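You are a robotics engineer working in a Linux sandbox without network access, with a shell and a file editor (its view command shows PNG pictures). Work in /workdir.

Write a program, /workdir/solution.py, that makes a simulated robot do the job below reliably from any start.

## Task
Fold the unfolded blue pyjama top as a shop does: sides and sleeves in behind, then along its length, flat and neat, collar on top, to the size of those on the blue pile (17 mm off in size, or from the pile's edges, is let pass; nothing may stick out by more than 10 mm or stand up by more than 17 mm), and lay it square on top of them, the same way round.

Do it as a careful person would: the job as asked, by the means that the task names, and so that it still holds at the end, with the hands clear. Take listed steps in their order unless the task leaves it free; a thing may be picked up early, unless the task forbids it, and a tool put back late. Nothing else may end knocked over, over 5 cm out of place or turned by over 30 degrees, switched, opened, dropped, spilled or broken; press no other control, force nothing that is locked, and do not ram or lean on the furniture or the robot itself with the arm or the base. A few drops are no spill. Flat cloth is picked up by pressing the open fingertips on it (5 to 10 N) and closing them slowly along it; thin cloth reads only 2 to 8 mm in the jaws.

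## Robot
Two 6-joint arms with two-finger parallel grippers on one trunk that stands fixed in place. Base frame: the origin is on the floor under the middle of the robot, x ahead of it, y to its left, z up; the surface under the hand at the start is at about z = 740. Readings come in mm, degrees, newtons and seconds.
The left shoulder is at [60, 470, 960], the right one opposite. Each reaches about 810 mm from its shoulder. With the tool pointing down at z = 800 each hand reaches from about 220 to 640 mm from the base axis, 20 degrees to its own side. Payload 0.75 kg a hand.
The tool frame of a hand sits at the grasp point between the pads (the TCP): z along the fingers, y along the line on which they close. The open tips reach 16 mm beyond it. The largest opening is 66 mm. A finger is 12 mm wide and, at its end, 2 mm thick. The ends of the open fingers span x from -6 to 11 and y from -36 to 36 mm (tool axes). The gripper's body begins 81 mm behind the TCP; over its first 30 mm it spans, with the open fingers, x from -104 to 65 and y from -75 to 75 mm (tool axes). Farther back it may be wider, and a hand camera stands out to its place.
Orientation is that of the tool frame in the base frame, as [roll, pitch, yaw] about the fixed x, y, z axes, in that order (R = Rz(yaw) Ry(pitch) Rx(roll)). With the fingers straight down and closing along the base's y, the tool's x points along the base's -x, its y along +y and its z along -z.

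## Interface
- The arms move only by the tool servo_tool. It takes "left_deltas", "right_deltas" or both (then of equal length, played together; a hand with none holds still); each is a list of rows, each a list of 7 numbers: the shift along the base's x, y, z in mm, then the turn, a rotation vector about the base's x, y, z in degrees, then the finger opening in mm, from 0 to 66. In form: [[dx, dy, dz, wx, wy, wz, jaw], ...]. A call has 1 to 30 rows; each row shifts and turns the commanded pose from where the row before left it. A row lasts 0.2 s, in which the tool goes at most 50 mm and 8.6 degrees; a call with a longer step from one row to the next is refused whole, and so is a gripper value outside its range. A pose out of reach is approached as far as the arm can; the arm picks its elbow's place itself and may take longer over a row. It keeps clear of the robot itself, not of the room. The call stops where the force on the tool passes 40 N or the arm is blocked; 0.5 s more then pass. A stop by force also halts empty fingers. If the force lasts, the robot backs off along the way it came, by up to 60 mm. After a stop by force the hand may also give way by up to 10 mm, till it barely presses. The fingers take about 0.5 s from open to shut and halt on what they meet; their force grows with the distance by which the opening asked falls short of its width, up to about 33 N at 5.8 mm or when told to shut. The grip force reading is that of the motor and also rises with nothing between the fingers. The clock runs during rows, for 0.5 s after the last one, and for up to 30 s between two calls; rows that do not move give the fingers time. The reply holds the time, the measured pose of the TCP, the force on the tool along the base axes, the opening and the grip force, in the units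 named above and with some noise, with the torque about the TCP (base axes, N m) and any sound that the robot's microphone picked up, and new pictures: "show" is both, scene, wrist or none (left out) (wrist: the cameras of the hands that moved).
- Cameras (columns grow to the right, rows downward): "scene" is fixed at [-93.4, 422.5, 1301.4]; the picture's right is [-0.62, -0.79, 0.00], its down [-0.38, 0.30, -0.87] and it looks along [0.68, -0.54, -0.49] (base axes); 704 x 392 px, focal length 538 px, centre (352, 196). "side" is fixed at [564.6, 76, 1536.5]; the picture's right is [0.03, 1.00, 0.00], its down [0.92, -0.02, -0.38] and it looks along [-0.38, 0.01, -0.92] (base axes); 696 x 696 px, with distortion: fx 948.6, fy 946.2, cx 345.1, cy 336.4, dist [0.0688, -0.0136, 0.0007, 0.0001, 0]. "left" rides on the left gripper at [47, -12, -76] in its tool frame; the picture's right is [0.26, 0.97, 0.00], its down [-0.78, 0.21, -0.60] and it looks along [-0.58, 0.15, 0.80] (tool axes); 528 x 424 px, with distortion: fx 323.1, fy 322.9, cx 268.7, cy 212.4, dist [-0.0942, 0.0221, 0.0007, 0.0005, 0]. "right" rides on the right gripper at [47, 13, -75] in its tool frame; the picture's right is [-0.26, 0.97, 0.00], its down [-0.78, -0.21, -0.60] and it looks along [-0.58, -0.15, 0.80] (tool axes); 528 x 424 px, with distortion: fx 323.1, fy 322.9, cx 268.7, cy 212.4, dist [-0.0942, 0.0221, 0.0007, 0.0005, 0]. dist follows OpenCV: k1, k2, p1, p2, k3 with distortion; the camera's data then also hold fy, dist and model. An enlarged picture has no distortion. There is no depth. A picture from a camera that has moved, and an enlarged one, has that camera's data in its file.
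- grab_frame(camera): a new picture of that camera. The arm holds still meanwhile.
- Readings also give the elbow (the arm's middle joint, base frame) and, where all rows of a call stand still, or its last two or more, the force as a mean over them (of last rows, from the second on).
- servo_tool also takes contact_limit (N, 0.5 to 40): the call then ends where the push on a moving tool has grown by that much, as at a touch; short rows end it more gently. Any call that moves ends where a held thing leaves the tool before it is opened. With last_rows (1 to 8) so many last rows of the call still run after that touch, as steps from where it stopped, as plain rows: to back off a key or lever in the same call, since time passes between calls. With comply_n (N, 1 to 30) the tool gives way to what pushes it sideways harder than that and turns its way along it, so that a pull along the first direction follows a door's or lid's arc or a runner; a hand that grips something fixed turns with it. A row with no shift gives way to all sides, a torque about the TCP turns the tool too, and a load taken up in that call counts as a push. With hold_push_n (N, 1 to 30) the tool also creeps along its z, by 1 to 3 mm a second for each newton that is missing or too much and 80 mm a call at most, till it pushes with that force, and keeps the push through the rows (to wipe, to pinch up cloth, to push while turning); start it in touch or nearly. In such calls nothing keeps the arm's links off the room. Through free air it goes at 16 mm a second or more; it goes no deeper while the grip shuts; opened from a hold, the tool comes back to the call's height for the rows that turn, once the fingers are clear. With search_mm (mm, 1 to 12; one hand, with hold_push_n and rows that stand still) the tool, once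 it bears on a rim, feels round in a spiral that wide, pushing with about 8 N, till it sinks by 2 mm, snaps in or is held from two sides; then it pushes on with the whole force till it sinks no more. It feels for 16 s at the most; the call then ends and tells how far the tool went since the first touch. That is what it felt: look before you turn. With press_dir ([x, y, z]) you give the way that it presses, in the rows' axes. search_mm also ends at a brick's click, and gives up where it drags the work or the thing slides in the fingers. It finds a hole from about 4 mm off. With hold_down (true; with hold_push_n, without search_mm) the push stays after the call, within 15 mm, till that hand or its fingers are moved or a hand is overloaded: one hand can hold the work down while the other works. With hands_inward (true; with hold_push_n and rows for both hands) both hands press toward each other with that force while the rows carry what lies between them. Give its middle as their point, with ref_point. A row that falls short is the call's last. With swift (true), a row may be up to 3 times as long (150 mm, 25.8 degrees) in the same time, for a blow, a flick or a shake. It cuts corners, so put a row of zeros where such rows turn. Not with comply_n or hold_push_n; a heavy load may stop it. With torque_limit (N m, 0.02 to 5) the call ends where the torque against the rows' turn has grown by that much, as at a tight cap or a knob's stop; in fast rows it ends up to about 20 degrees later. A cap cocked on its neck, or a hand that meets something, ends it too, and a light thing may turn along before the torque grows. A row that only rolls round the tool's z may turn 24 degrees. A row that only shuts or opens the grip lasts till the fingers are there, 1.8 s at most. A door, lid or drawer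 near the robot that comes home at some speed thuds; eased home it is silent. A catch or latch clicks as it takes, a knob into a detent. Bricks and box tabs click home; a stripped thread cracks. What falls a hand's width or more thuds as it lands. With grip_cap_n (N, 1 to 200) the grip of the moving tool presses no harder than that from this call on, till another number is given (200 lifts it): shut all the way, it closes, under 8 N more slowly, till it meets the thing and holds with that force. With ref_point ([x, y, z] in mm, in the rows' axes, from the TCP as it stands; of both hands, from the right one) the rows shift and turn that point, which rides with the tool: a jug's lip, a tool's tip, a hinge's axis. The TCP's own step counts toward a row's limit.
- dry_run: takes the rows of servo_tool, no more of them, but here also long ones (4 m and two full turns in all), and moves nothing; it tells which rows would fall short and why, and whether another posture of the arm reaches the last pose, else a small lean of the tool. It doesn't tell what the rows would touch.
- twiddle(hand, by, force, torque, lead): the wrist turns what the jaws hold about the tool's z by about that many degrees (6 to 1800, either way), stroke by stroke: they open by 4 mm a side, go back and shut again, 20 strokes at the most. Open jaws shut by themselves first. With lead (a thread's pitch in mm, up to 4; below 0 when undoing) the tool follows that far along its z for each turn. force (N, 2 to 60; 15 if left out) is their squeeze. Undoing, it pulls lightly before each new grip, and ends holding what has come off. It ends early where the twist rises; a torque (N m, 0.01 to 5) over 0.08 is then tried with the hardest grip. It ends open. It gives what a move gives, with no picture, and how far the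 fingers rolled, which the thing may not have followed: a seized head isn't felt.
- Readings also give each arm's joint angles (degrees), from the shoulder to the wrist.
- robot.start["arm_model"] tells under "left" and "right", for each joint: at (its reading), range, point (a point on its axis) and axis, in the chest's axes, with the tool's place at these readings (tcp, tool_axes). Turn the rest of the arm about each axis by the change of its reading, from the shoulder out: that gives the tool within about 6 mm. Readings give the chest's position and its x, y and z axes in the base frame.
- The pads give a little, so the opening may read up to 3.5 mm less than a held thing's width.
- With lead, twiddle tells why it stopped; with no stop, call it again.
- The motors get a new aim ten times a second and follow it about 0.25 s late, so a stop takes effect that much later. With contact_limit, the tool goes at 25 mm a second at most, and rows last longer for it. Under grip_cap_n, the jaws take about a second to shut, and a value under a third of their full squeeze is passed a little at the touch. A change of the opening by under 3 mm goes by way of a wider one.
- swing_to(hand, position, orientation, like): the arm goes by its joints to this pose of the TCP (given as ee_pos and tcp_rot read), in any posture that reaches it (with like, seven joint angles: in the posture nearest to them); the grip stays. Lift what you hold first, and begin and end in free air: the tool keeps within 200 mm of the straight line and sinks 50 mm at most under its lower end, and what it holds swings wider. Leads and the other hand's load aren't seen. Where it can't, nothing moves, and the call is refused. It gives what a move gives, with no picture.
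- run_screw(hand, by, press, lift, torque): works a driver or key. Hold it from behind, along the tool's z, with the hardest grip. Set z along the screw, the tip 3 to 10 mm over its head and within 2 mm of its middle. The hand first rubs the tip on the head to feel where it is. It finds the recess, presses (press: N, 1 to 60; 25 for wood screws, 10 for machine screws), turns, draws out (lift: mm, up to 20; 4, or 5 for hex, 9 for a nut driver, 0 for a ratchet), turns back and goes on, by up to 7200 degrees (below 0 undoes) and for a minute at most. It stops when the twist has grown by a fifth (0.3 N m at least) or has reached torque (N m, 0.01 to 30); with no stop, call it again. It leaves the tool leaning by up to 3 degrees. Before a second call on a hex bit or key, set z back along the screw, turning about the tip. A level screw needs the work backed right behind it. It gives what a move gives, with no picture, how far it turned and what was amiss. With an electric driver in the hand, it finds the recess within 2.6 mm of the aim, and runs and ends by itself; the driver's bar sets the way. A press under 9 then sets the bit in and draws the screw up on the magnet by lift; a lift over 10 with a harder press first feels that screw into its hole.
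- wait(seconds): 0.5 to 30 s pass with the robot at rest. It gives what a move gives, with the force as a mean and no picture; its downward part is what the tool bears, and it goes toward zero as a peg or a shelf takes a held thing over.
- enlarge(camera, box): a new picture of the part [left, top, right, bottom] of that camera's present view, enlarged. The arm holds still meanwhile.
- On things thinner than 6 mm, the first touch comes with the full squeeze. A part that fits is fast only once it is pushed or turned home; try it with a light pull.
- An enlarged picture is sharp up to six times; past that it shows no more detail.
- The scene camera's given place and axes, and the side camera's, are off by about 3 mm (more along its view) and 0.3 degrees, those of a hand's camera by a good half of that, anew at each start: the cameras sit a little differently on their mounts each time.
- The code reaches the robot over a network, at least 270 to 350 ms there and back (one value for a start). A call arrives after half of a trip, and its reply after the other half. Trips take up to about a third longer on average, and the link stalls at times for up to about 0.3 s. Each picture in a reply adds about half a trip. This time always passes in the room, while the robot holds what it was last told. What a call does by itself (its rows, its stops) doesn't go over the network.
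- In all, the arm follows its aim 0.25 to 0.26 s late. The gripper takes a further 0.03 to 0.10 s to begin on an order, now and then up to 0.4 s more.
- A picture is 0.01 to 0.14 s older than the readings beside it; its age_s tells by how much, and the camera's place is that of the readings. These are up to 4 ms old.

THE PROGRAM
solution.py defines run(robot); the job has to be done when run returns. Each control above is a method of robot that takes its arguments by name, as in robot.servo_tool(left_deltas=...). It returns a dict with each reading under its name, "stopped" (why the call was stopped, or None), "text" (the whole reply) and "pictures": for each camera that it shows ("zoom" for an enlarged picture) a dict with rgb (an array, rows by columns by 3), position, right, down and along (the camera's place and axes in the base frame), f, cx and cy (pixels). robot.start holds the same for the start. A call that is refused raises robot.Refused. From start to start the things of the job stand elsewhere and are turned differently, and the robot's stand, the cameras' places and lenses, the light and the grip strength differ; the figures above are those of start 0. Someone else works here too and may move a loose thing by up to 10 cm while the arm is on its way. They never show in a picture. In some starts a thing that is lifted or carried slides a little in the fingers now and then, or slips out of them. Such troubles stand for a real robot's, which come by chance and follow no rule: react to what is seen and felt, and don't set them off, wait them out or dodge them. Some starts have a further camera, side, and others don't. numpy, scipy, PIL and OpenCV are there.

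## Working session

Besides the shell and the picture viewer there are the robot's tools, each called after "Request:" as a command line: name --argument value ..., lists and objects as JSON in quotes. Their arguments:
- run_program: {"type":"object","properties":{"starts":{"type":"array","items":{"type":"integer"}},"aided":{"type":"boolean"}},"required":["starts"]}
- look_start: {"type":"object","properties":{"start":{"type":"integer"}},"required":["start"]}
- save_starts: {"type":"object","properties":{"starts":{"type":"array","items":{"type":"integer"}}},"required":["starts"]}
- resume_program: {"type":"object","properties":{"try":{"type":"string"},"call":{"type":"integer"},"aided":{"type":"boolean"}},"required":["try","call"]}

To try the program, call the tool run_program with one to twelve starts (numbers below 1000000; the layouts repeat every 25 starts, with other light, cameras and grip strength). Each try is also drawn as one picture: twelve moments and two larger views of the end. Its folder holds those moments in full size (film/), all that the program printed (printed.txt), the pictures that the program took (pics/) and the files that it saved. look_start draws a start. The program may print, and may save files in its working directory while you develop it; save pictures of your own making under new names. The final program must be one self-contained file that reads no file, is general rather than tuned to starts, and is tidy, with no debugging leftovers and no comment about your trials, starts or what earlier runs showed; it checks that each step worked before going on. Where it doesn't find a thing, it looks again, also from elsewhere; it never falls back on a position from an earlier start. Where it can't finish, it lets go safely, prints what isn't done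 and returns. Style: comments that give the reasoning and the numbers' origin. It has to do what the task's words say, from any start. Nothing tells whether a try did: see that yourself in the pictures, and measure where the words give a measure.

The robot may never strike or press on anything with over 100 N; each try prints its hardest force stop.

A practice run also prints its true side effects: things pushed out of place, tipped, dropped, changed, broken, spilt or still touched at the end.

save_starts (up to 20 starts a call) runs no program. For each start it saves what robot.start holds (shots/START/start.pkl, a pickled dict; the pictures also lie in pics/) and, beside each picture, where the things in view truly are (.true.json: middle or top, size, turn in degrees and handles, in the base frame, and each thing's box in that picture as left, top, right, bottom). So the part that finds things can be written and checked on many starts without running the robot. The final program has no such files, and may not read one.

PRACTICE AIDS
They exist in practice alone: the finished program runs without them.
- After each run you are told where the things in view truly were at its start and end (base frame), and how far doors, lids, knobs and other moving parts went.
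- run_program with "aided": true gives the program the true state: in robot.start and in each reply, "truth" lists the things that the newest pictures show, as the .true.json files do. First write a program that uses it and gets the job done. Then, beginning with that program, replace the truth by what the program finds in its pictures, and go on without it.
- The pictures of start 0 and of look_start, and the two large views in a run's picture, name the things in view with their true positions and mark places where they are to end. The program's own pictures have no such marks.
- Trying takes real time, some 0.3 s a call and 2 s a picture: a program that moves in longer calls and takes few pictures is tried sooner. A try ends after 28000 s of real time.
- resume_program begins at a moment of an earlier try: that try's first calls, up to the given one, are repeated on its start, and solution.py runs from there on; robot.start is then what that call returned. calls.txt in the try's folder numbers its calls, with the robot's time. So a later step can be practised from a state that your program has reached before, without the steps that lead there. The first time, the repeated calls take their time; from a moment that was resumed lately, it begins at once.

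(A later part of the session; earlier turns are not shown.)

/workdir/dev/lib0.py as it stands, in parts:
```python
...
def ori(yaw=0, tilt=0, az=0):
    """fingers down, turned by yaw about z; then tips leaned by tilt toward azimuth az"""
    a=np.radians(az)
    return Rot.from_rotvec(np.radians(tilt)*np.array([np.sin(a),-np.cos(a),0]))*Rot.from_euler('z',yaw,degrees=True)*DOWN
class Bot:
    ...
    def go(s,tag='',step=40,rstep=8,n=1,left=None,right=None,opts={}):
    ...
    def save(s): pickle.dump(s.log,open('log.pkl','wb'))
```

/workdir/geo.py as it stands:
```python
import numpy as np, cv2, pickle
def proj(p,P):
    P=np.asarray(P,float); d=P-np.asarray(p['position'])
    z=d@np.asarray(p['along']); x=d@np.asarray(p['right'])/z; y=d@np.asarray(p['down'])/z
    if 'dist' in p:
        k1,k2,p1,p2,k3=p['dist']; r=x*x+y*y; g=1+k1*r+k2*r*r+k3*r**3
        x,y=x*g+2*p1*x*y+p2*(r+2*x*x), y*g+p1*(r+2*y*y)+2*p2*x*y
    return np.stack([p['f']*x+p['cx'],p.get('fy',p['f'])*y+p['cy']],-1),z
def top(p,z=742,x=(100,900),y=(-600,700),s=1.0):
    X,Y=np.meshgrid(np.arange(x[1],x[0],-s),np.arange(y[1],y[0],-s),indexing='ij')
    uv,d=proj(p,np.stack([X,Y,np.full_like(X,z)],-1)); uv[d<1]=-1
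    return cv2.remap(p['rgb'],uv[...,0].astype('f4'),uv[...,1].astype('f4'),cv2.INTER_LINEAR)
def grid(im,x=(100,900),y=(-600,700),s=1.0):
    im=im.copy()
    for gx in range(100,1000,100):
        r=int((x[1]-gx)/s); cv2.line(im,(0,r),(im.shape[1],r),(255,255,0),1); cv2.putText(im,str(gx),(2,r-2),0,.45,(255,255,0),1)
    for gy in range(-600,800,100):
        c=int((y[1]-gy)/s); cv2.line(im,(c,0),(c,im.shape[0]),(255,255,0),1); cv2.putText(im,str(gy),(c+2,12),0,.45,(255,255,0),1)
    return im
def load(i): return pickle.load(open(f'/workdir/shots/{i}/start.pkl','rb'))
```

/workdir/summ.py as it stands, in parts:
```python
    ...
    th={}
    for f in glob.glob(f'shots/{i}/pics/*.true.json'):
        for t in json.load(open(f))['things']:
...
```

```bash
cd /workdir; ls runs/004_start7 runs/004_start7/*/ | tr '\n' ' '; grep -E " t=" runs/004_start7/printed.txt; head -1 runs/004_start7/printed.txt | cut -c1-100; grep -v -E "^(left|right|chest|time_s)" runs/004_start7/printed.txt | grep -v " t=" | cut -c1-200; cat runs/004_start7/calls.txt | cut -c1-200 | head -20
```

```text
runs/004_start7: calls.txt film film.png log.pkl pics printed.txt solution.py  runs/004_start7/film/: 00_0s.png 01_6s.png 02_10s.png 03_10s.png 04_17s.png 05_20s.png 06_23s.png 07_25s.png 08_28s.png 09_28s.png 10_31s.png 11_32s.png  runs/004_start7/pics/: 000_left.json 000_left.png 000_right.json 000_right.png 000_scene.json 000_scene.png 000_side.json 000_side.png 007_right.json 007_right.png 007_scene.json 007_scene.png 009_right.json 009_right.png 009_scene.json 009_scene.png 010_right.json 010_right.png 010_scene.json 010_scene.png 011_side.json 011_side.png 012_right.json 012_right.png 012_scene.json 012_scene.png 013_right.json 013_right.png 013_scene.json 013_scene.png 014_right.json 014_right.png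 014_scene.json 014_scene.png 015_right.json 015_right.png 015_scene.json 015_scene.png 016_side.json 016_side.png still      t=1.1 rt=2 l p=[ 326.   138.9 1042.1] e=[ 0.1 -0.2 -0.2] er=[-0.1 -0.1  0. ] F=[ 1.5 -1.4  1.4] gap=66.0 gf=0.1 stop=None
still      t=1.1 rt=2 r p=[ 329.9 -127.5 1031.7] e=[0.  0.2 0.1] er=[0. 0. 0.] F=[-0.4 -1.6 -0.2] gap=66.0 gf=0.1 stop=None
over       t=3.5 rt=6 l p=[330.1 298.1 999.7] e=[ 0.1 -1.9 -0.3] er=[ 0.   0.6 -0. ] F=[ 3.1 -2.3  0.7] gap=66.0 gf=0.1 stop=None
over       t=3.5 rt=6 r p=[ 368.4 -248.8  831.3] e=[-1.6  1.2 11.3] er=[ 0.8 -0.4  0.2] F=[ 1.3 -0.1  1.7] gap=40.6 gf=0.0 stop=None
still      t=4.7 rt=8 r p=[ 368.2 -249.4  829.1] e=[-1.8  0.6  9.1] er=[ 0.8 -0.4  0.1] F=[-0.1  1.4  1.7] gap=40.6 gf=0.1 stop=None
still      t=5.9 rt=10 r p=[ 368.1 -249.6  828.8] e=[-1.9  0.4  8.8] er=[ 0.8 -0.3  0.1] F=[ 0.3 -0.3  1.1] gap=40.6 gf=0.2 stop=None
down       t=7.1 rt=13 r p=[ 369.8 -249.5  785.6] e=[-0.2  0.5 10.6] er=[ 0.9 -0.5  0.2] F=[1.1 1.7 1.5] gap=40.6 gf=0.2 stop=None
touch      t=10.1 rt=29 r p=[ 369.9 -250.1  759.1] e=[-0.1 -0.1 24.1] er=[ 0.8 -0.7  0.1] F=[-0.8  0.6  5.9] gap=40.4 gf=0.0 stop=stopped in row 11 (right hand): the force on the tool changed by as much as was asked; the commanded pose now lies on the row's line, as far along as the tool got
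press      t=12.5 rt=54 r p=[ 371.8 -248.9  759.1] e=[1.9 1.2 0. ] er=[ 0.5 -0.5  0.1] F=[-2.5 -1.3  7.2] gap=40.6 gf=0.2 stop=None
close      t=17.3 rt=103 r p=[ 373.  -248.   759.3] e=[3.1 2.1 0.2] er=[ 0.6 -0.7  0. ] F=[-1.5 -1.9  8.7] gap=2.8 gf=24.0 stop=None
lift       t=19.9 rt=126 r p=[ 365.8 -234.4  799. ] e=[ -7.2  -6.4 -20.3] er=[-1.6  2.2 -0. ] F=[ 0.   0.1 -2.4] gap=2.8 gf=24.1 stop=None
over       t=23.0 rt=155 r p=[ 347.7 -133.3  822.9] e=[-2.3 -3.3 -7.1] er=[-0.6  0.6 -0. ] F=[-2.3 -2.7  0. ] gap=2.8 gf=23.8 stop=None
over       t=25.4 rt=177 r p=[333.4 -69.7 768. ] e=[-1.6 -4.7 -7. ] er=[-0.8  0.6 -0. ] F=[-1.8 -4.5  2.3] gap=2.8 gf=24.3 stop=None
open       t=28.1 rt=200 r p=[333.2 -69.  767. ] e=[-1.8 -4.  -8. ] er=[-0.8  0.6 -0. ] F=[-2.  -3.   1.5] gap=40.4 gf=0.1 stop=None
up         t=31.1 rt=222 r p=[ 334.7 -248.3  936.3] e=[ -0.3   1.7 -13.7] er=[-1.   1.1 -0. ] F=[ 3.6  2.4 -0.7] gap=40.4 gf=0.0 stop=None
/workdir/runs/004_start7 [{'name': 'unfolded blue pyjama top', 'centre': [420.0, -24.0, 742.0], 'cor
/workdir/runs/004_start7 [{'name': 'unfolded blue pyjama top', 'centre': [420.0, -24.0, 742.0], 'corners': [[359.0, -295.0, 743.0], [680.0, -141.0, 742.0], [613.0, 186.0, 742.0], [256.0, 199.0, 743.0]
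stopped in row 11 (right hand): the force on the tool changed by as much as was asked; the commanded pose now lies on the row's line, as far along as the tool got
[{'name': 'unfolded blue pyjama top', 'centre': [407.0, -21.0, 745.0], 'corners': [[245.0, -176.0, 750.0], [659.0, -102.0, 753.0], [599.0, 170.0, 742.0], [243.0, 174.0, 742.0]], 'top_z': 771.0, 'own_c
1 1.1 s servo_tool
2 3.5 s servo_tool
3 4.7 s servo_tool
4 5.9 s servo_tool
5 7.1 s servo_tool
6 10.1 s servo_tool
7 12.5 s servo_tool
8 17.3 s servo_tool
9 19.9 s servo_tool
10 20.6 s grab_frame
11 23.0 s servo_tool
12 25.4 s servo_tool
13 28.1 s servo_tool
14 31.1 s servo_tool
15 31.7 s grab_frame
```

View /workdir/runs/004_start7/film.png

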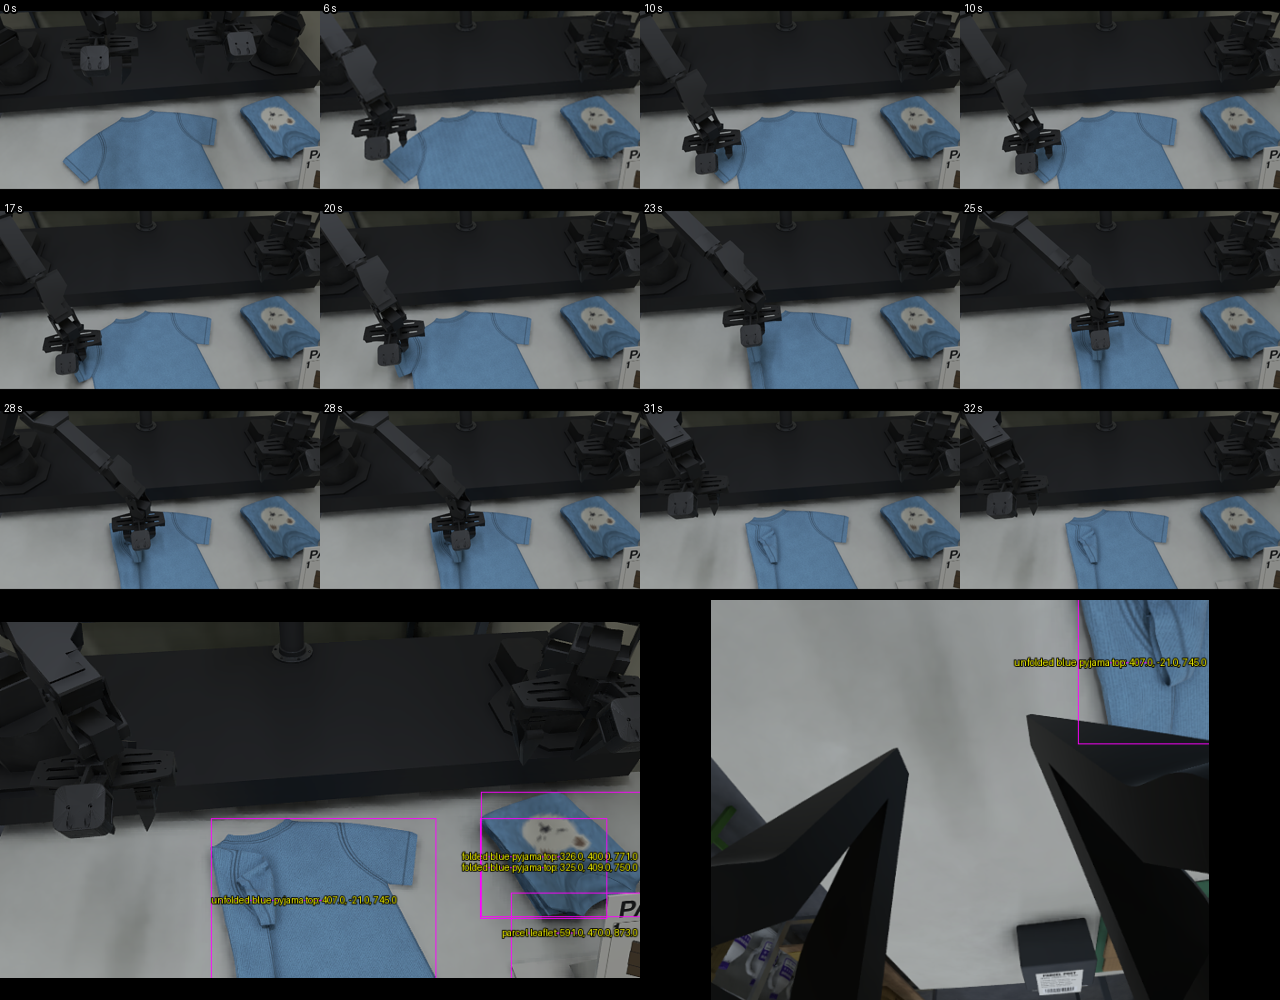

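```bash
cd /workdir; cat > sheet.py <<'E'
import sys, cv2, numpy as np, glob
def sheet(files,out='pics/a.png',cols=3,w=528,h=424,gamma=0.75):
    ims=[]
    for f in files:
        im=cv2.imread(f) if isinstance(f,str) else f[:,:,::-1]
        k=min(w/im.shape[1],h/im.shape[0]); im=cv2.resize(im,None,fx=k,fy=k,interpolation=cv2.INTER_AREA if k<1 else cv2.INTER_CUBIC)
        im=(255*(im/255.)**gamma).astype(np.uint8)
        c=np.zeros((h,w,3),np.uint8); c[:im.shape[0],:im.shape[1]]=im[:h,:w]
        if isinstance(f,str): cv2.putText(c,f.split('/')[-1][:-4],(4,16),0,.55,(0,255,255),1)
        ims.append(c)
    while len(ims)%cols: ims.append(np.zeros((h,w,3),np.uint8))
    cv2.imwrite(out,np.vstack([np.hstack(ims[i:i+cols]) for i in range(0,len(ims),cols)]))
if __name__=='__main__':
    d=glob.glob(f'/workdir/runs/{sys.argv[1]}*')[0]
    sheet([f for n in sys.argv[2:] for f in sorted(glob.glob(f'{d}/pics/{n}*.png'))])
E
python3 sheet.py 004 007_r 009_r 010_r 013_r 014_r 016_side
```

```text
(no output)
```

View /workdir/pics/a.png

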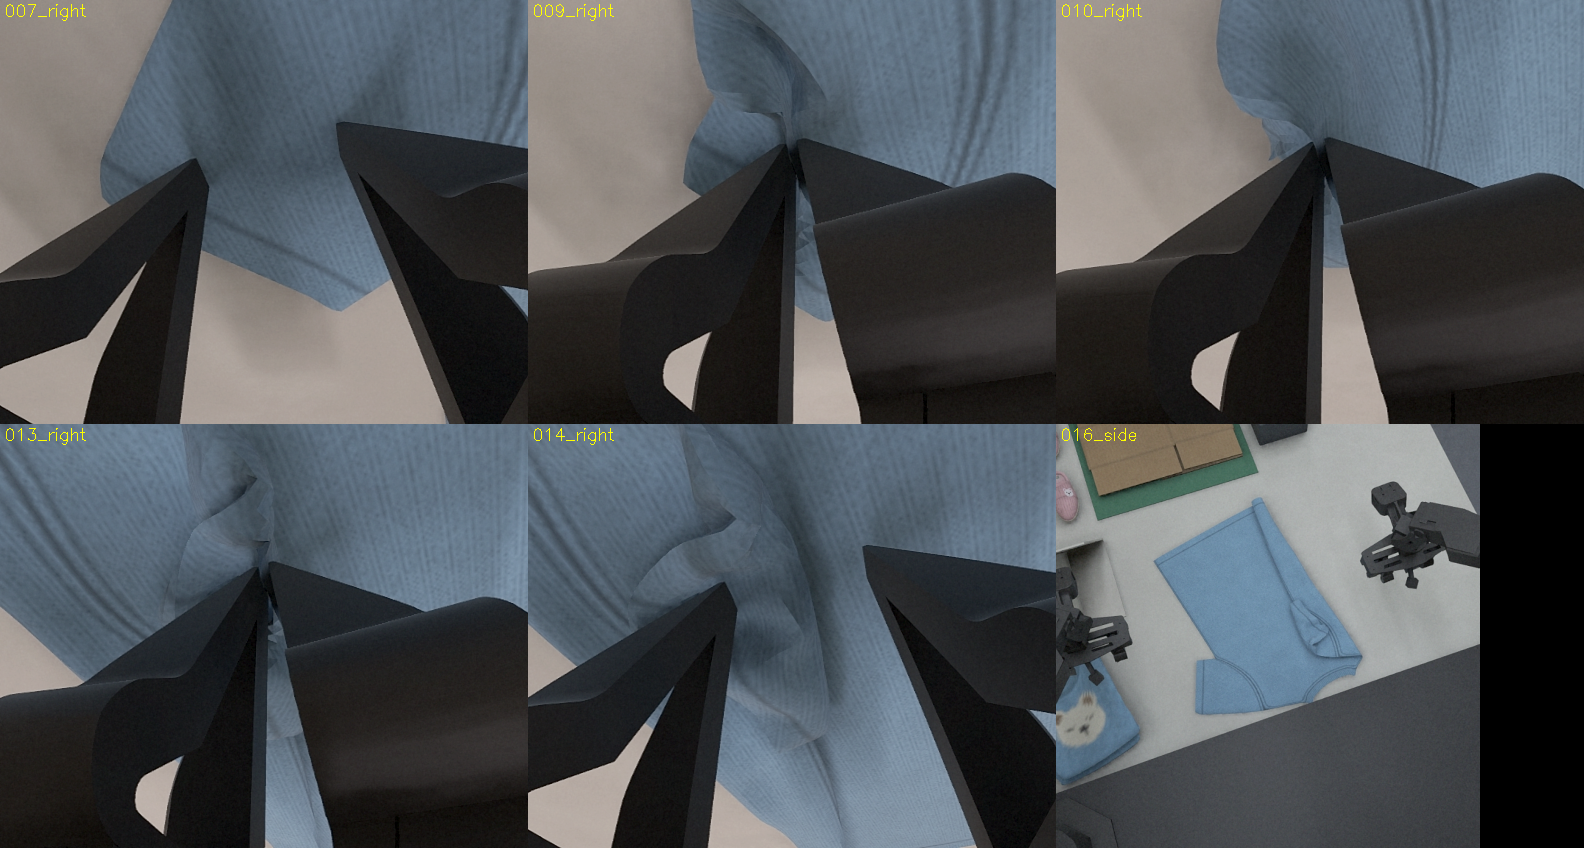

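```bash
cd /workdir; which gcc g++ cc clang; python3 -c "import numba" 2>&1; pip list 2>/dev/null | head -40; cat > tmpl.py <<'E'
from geo import *
import json,glob
def truth(i):
    th={}
    for f in glob.glob(f'shots/{i}/pics/*.true.json'):
        for t in json.load(open(f))['things']: th[(t['name'],tuple(t['centre']))]=t
    sh=[t for t in th.values() if t['name'].startswith('unf')][0]
    pl=sorted([t for t in th.values() if t['name'].startswith('fold')],key=lambda t:-t['centre'][2])
    c=np.array(sh['own_corners'])[:,:2]; hem=(c[0]+c[1])/2
    v=(c[0]-c[1])+(c[3]-c[2]); v/=np.linalg.norm(v); u=np.array([v[1],-v[0]])
    return sh,pl,hem,u,v
if __name__=='__main__':
    S=[]
    for i in range(25):
        sh,pl,hem,u,v=truth(i); p=load(i)['pictures']['side']
        U,V=np.meshgrid(np.arange(30,-480,-.5),np.arange(290,-290,-.5),indexing='ij')
        P=hem+U[...,None]*u+V[...,None]*v
        uv,d=proj(p,np.dstack([P,np.full_like(U,743)]))
        im=cv2.remap(p['rgb'],uv[...,0].astype('f4'),uv[...,1].astype('f4'),cv2.INTER_LINEAR).astype('f4')
        im[im.max(2)<70]=np.nan; S.append(im)
        if i<5: print([(np.round((np.array(q)[:2]-hem)@u),np.round((np.array(q)[:2]-hem)@v)) for q in sh['own_corners']+[sh['neck']]])
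    m=np.nan_to_num(np.nanmedian(np.array(S),0)).astype(np.uint8).copy()
    for g in range(0,-480,-50): cv2.line(m,(0,(30-g)*2),(1160,(30-g)*2),(255,255,0),1); cv2.putText(m,str(g),(2,(30-g)*2-2),0,.5,(255,0,0),1)
    for g in range(-250,260,50): cv2.line(m,((290-g)*2,0),((290-g)*2,1020),(255,255,0),1); cv2.putText(m,str(g),((290-g)*2+2,14),0,.5,(255,0,0),1)
    cv2.imwrite('pics/a.png',m[:,:,::-1])
E
python3 tmpl.py 2>/dev/null | sed 's/np.float64//g'
```

```text
Traceback (most recent call last):
  File "<string>", line 1, in <module>
    import numba
ModuleNotFoundError: No module named 'numba'
[((-0.0), (166.0)), ((0.0), (-166.0)), ((-346.0), (-253.0)), ((-346.0), (252.0)), ((-435.0), (-1.0))]
[((-0.0), (167.0)), ((0.0), (-167.0)), ((-346.0), (-252.0)), ((-345.0), (251.0)), ((-434.0), (0.0))]
[((0.0), (166.0)), ((-0.0), (-166.0)), ((-346.0), (-252.0)), ((-347.0), (253.0)), ((-434.0), (-0.0))]
[((0.0), (166.0)), ((-0.0), (-166.0)), ((-346.0), (-252.0)), ((-346.0), (252.0)), ((-435.0), (-1.0))]
[((0.0), (167.0)), ((-0.0), (-167.0)), ((-346.0), (-251.0)), ((-346.0), (253.0)), ((-434.0), (0.0))]which: no gcc in (/usr/local/sbin:/usr/local/bin:/usr/sbin:/usr/bin:/sbin:/bin)
which: no g++ in (/usr/local/sbin:/usr/local/bin:/usr/sbin:/usr/bin:/sbin:/bin)
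which: no cc in (/usr/local/sbin:/usr/local/bin:/usr/sbin:/usr/bin:/sbin:/bin)
which: no clang in (/usr/local/sbin:/usr/local/bin:/usr/sbin:/usr/bin:/sbin:/bin)
```

View /workdir/pics/a.png

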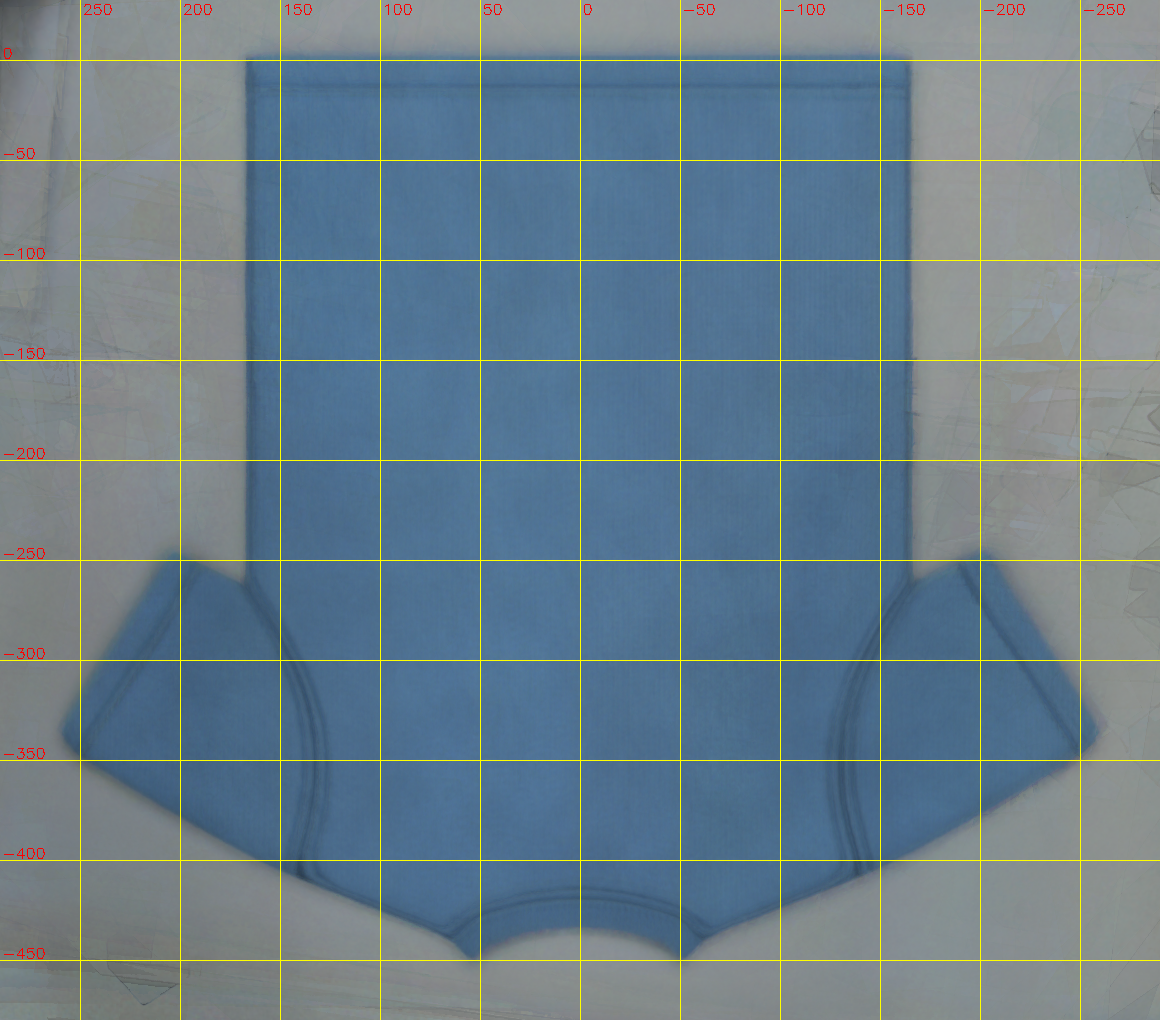

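```bash
cd /workdir; cat > camfit.py <<'E'
from geo import *
from tmpl import truth
from scipy.spatial.transform import Rotation as Rot
from scipy.optimize import least_squares
np.set_printoptions(precision=1,suppress=True,linewidth=200)
HALF=[(0,166.5),(-262,166.5),(-246,203),(-339,259),(-348,251),(-410,140),(-440,64),(-451,53),(-440,32),(-435,0)]
POLY=np.array(HALF+[(u,-v) for u,v in HALF[-2::-1]],float)
def contour(p):
    im=cv2.GaussianBlur(p['rgb'].astype('f4'),(0,0),1.0); R,G,B=im.transpose(2,0,1)
    s=(B-R)/(B+R+10); br=im.max(2)
    m=((s>0.15)&(br>55)).astype(np.uint8)
    m=cv2.morphologyEx(m,cv2.MORPH_OPEN,np.ones((3,3)))
    dark=cv2.dilate((br<50).astype(np.uint8),np.ones((7,7)))
    n,l,st,_=cv2.connectedComponentsWithStats(m); m=(l==1+np.argmax(st[1:,4])).astype(np.uint8)
    c=max(cv2.findContours(m,cv2.RETR_EXTERNAL,cv2.CHAIN_APPROX_NONE)[0],key=len)[:,0]
    h,w=m.shape; ok=(c[:,0]>2)&(c[:,1]>2)&(c[:,0]<w-3)&(c[:,1]<h-3)&(dark[c[:,1],c[:,0]]==0)
    return c[ok][::3].astype(float)
def rays(p,uv):
    K=np.array([[p['f'],0,p['cx']],[0,p.get('fy',p['f']),p['cy']],[0,0,1]])
    n=cv2.undistortPoints(uv[:,None],K,np.array(p.get('dist',np.zeros(5))))[:,0]
    return n[:,:1]*p['right']+n[:,1:]*p['down']+p['along']
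def sdist(P,poly=POLY):
    a=poly; b=np.roll(poly,-1,0); d=b-a
    t=np.clip(((P[:,None]-a)*d).sum(-1)/(d*d).sum(-1),0,1); e=P[:,None]-a-t[...,None]*d
    k=np.argmin((e*e).sum(-1),1); i=np.arange(len(P)); e=e[i,k]
    return np.linalg.norm(e,axis=1)*np.sign(d[k,0]*e[:,1]-d[k,1]*e[:,0])
def fit(p,tcp,hem,u,v,sp=5,sr=5):
    r=rays(p,contour(p))
    def res(x,k):
        R=Rot.from_rotvec(x[3:],degrees=True); o=R.apply(p['position']-tcp)+tcp+x[:3]; d=R.apply(r)
        P=(o+d*((745-o[2])/d[:,2])[:,None])[:,:2]-hem
        e=sdist(np.stack([P@u,P@v],1)); e=k*np.arctan(e/k)
        return np.r_[e/2,x[:3]/sp,x[3:]/sr]
    x=np.zeros(6)
    for k in (40,10,3): s=least_squares(res,x,args=(k,)); x=s.x
    return x,np.sqrt(np.mean(s.fun[:-6]**2))*2,len(r)
if __name__=='__main__':
  for h in ('left','right'):
    A=[]
    for i in range(25):
        sh,pl,hem,u,v=truth(i); s=load(i); tcp=np.array(s[h+'_ee_pos'])
        x,rms,n=fit(s['pictures'][h],tcp,hem,u,v)
        a=np.arctan2(tcp[1]-(470 if h=='left' else -470),tcp[0]-60); Rz=Rot.from_euler('z',-a)
        A.append(np.r_[Rz.apply(x[:3]),Rz.apply(x[3:])])
        print(h,i,A[-1],round(rms,1),n)
    print(np.mean(A,0),np.std(A,0))
E
python3 camfit.py
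```

```text
left 0 [ 2.1  2.9 -6.2  5.2  1.7 -2.3] 0.6 129
left 1 [ 0.7  1.4  4.   2.5  2.9 -0.1] 0.9 138
left 2 [ 1.5 -1.3 -4.1  0.5  0.4  2.7] 0.5 130
left 3 [-1.1 -1.1 -4.3 -1.4  0.3  1.4] 0.9 154
left 4 [-2.7  1.  -1.3 -1.   2.8  2.3] 0.5 126
left 5 [ 3.8 -7.5  1.3 -2.6 -3.4 -2.5] 0.5 126
left 6 [ 5.1 -3.7 -2.8  1.  -1.2 -3.9] 0.7 143
left 7 [ 5.2 -3.9 -5.3  2.7 -1.7 -0.1] 0.6 135
left 8 [0.6 4.8 2.2 2.  2.5 2. ] 0.6 139
left 9 [ 2.5  2.1 -7.2  4.5  2.3  0.6] 0.6 129
left 10 [ 1.9 -0.4  2.2  1.9  1.6  1.6] 0.6 119
left 11 [-0.1 -0.7  7.9 -3.  -1.3 -2.1] 0.8 153
left 12 [ 1.2  4.2  0.6  1.4  4.7 -1.2] 0.6 121
left 13 [ 4.9  2.2 -7.1  3.   1.3 -0.6] 0.5 134
left 14 [ 3.1  4.5 -2.2  0.7  1.6  4. ] 0.8 140
left 15 [ 0.7 -3.6  4.6 -4.4  0.2  2.4] 0.7 151
left 16 [ -1.8 -13.9  -5.9 -23.7  -4.6  81.4] 3.1 97
left 17 [-0.   3.6 -5.8  3.2  1.3 -3.5] 0.5 155
left 18 [ 3.   0.8 -0.1  4.9  1.2 -0.7] 0.7 121
left 19 [ 1.6  1.6  2.5 -1.6  0.8 -2.2] 0.6 140
left 20 [ 3.8  4.7  6.4  1.1  0.8 -1.4] 0.9 162
left 21 [ 3.2 -0.4  1.3  0.4 -0.4 -0.5] 0.9 162
left 22 [-0.4  4.6  8.9 -2.9  0.4 -1.6] 0.8 157
left 23 [ 5.   3.7 -5.1  7.2  1.1 -6.1] 0.5 152
left 24 [-2.9  1.5 -0.6 -1.5  1.5 -3.8] 0.4 136
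[ 1.6  0.3 -0.6  0.   0.7  2.6] [ 2.3  4.2  4.7  5.6  1.9 16.2]
right 0 [ 4.6  6.7 -1.3 -2.3 -1.6 -1.7] 0.8 151
right 1 [-0.7  3.4 -0.  -0.6 -0.7 -3.2] 0.7 139
right 2 [ 0.8  2.9  2.1  0.1 -2.9 -2.5] 1.2 208
right 3 [ 0.8  1.7 -0.3 -0.2  0.2 -0.8] 1.1 194
right 4 [-2.8 -4.   7.2  2.4  2.3  3.6] 0.9 197
right 5 [ 4.1  0.8  0.6 -3.3 -0.1 -2.3] 0.7 144
right 6 [-0.6 -1.8 -5.8 -3.4  2.4  0.1] 0.5 129
right 7 [ 4.3  1.2 -5.6 -4.7 -1.  -0.4] 0.9 147
right 8 [ 1.9  2.5  1.9  1.6 -0.3 -0.6] 0.7 162
right 9 [-2.2 -3.2  3.4  4.  -0.9 -1.9] 0.8 201
right 10 [ 1.8  3.  -2.2 -0.2  0.5 -0.9] 1.0 212
right 11 [ 0.2  0.8 -1.4  1.2 -2.5 -3.2] 0.4 101
right 12 [ 1.4  4.1 -3.2  0.  -1.   1.4] 0.7 158
right 13 [ 0.1 -6.   2.  -0.5  1.1  0.2] 1.0 197
right 14 [ 0.1 -4.2  0.4 -1.3  2.8 -0. ] 0.8 137
right 15 [-1.6  4.4  0.4  2.1 -0.8 -5. ] 0.9 142
right 16 [ 3.2 -4.1 -4.8 -1.4  2.5  5.6] 0.8 148
right 17 [ 1.2  6.2 -3.6  3.1 -2.   2.2] 0.9 208
right 18 [ 0.8  0.4  0.9 -2.9  1.1 -0.7] 0.8 160
right 19 [ 0.8 -2.4  4.2 -0.7  1.1 -0.6] 1.0 190
right 20 [ 2.2  1.5 -4.  -1.  -0.4  0.2] 0.7 146
right 21 [ 1.1  2.   5.9  3.7 -0.3 -0.9] 0.7 158
right 22 [ 2.4  2.1  0.2 -8.2 -1.4  2.7] 0.5 101
right 23 [ 1.5  1.7  1.4  2.8  0.2 -1.9] 0.7 147
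right 24 [-1.7  0.5 -0.6 -0.2 -0.2 -4. ] 0.9 148
[ 1.   0.8 -0.1 -0.4 -0.1 -0.6] [1.9 3.2 3.3 2.7 1.5 2.3]
```

```bash
cd /workdir; cat > dev/kin.py <<'E'
import numpy as np
from scipy.spatial.transform import Rotation as Rot
class Kin:
    USED=[0,1,3,4,5,6]
    def __init__(s,model,chest):
        u=s.USED; s.at=np.array(model['at'])[u]; s.axis=np.array(model['axis'])[u]; s.axis/=np.linalg.norm(s.axis,axis=1)[:,None]
        s.point=np.array(model['point'])[u]+chest; s.range=np.array(model['range'])[u]
        s.tcp=np.array(model['tcp'])+chest; s.R0=Rot.from_matrix(np.array(model['tool_axes']).T).as_matrix()
        s.shoulder=s.point[1]
    def fk(s,q):
        R=np.eye(3); t=np.zeros(3); A=[];P=[]
        Rs=Rot.from_rotvec(s.axis*np.radians(q-s.at)[:,None]).as_matrix()
        for a,p,Rj in zip(s.axis,s.point,Rs):
            A.append(R@a); P.append(R@p+t); t=t+R@(p-Rj@p); R=R@Rj
        p=R@s.tcp+t; A=np.array(A)
        return p,R@s.R0,np.vstack([np.cross(A,p-np.array(P)).T*np.pi/180,A.T])
    def ik(s,p,R,q,it=30):
        q=np.array(q,float); W=np.array([1,1,1,3,3,3.])
        for _ in range(it):
            p0,R0,J=s.fk(q); e=np.r_[p-p0,Rot.from_matrix(R@R0.T).as_rotvec(degrees=True)]*W
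            if np.abs(e).max()<0.02: break
            J=J*W[:,None]; d=np.linalg.solve(J.T@J+0.01*np.eye(6),J.T@e); q=np.clip(q+d/max(1,np.abs(d).max()/15),*s.range.T)
        return q,np.linalg.norm(e)
E
cat > jerr.py <<'E'
import sys,pickle,glob; sys.path.insert(0,'dev')
from kin import *
np.set_printoptions(precision=2,suppress=True,linewidth=200)
d=glob.glob(f'runs/{sys.argv[1]}*')[0]; st=int(d.split('start')[1])%25
s=pickle.load(open(f'shots/{st}/start.pkl','rb'))
K={h:Kin(s['arm_model'][h],np.array([0,0,960.])) for h in ('left','right')}
for h in sys.argv[2:]:
  q0=K[h].at
  for tag,r,c in pickle.load(open(d+'/log.pkl','rb')):
    if c is None: continue
    q=np.array(r[h+'_joint angles'])[Kin.USED]; p,R,J=K[h].fk(q)
    qm,_=K[h].ik(np.array(r[h+'_ee_pos']),Rot.from_euler('xyz',r[h+'_tcp_rot'],degrees=True).as_matrix(),q)
    qc,_=K[h].ik(c[h][0],c[h][1],q)
    if np.abs(q-q0).max()>.3: print(f'{tag:8s}',h[0],'fk-read',p-r[h+'_ee_pos'],'moved',np.round(q-q0),'err',qm-qc)
    q0=q
E
python3 jerr.py 004 right left
```

```text
over     r fk-read [-0.07 -0.28 -0.07] moved [-16.   2.  38.   0. -42. -17.] err [ 0.07 -1.91  0.34  0.56  0.78 -0.51]
down     r fk-read [0.23 0.04 0.32] moved [-0.  6.  1.  0. -7. -0.] err [-0.16 -1.92  0.62  0.69  0.38 -0.88]
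touch    r fk-read [-0.24 -0.31  0.16] moved [ 0.  4.  0. -0. -4.  0.] err [-0.14 -4.16  1.11  0.42  2.02 -0.58]
press    r fk-read [0.64 0.11 0.55] moved [-0.  0. -0.  0. -1. -0.] err [-0.08 -0.01  0.04  0.23 -0.73 -0.38]
lift     r fk-read [-0.32 -0.58 -0.27] moved [ 2. -4. -3. -0. 10.  2.] err [-0.14  2.61  0.66  0.1  -0.54 -0.2 ]
over     r fk-read [0.5  0.15 0.35] moved [ 12.   4. -14.  -1.   8.  12.] err [-0.08  0.59  0.58  0.08 -0.32 -0.12]
over     r fk-read [-0.06 -0.25 -0.02] moved [  6.  13. -11.  -0.  -1.   6.] err [-0.17  0.59  0.46  0.06 -0.05 -0.2 ]
up       r fk-read [ 0.4   0.18 -0.  ] moved [-17. -38.  25.   1.  14. -17.] err [ 0.3   2.04  0.25 -0.11 -0.8   0.36]
over     l fk-read [ 0.45  0.26 -0.09] moved [-19. -18.  32.   0. -12. -19.] err [ 0.08  0.54 -0.53  0.33  0.5   0.01]
```

```bash
cd /workdir; cat > dev/e2.py <<'E'
def run(robot):
    b=Bot(robot); rng=np.random.default_rng(int(robot.start['left_ee_pos'][0]*10))
    b.go('still',right=[None],left=[None],n=2)
    for k in range(14):
        T={}
        for h,sg in (('left',1),('right',-1)):
            while True:
                p=np.array([rng.uniform(290,520),sg*rng.uniform(110,260),rng.uniform(820,1050)])
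                if h=='left' and p[0]>380 and p[1]>140: continue
                d=p[:2]-[60,sg*470]; r=np.hypot(*d); az=np.degrees(np.arctan2(d[1],d[0]))
                tilt=rng.uniform(0,30)*(r>480)
                if r-200*np.sin(np.radians(tilt))<560: break
            T[h]=[p,ori(rng.uniform(-45,45),tilt,az+rng.uniform(-20,20))]
        b.go('big',**T,opts=dict(show='wrist'))
        b.go('small',n=3,**{h:[t[0]+rng.uniform(-25,25,3)*[1,.5,1]] for h,t in T.items()})
    b.save()
E
cat dev/lib0.py dev/e2.py > solution.py
```

```text
(no output)
```

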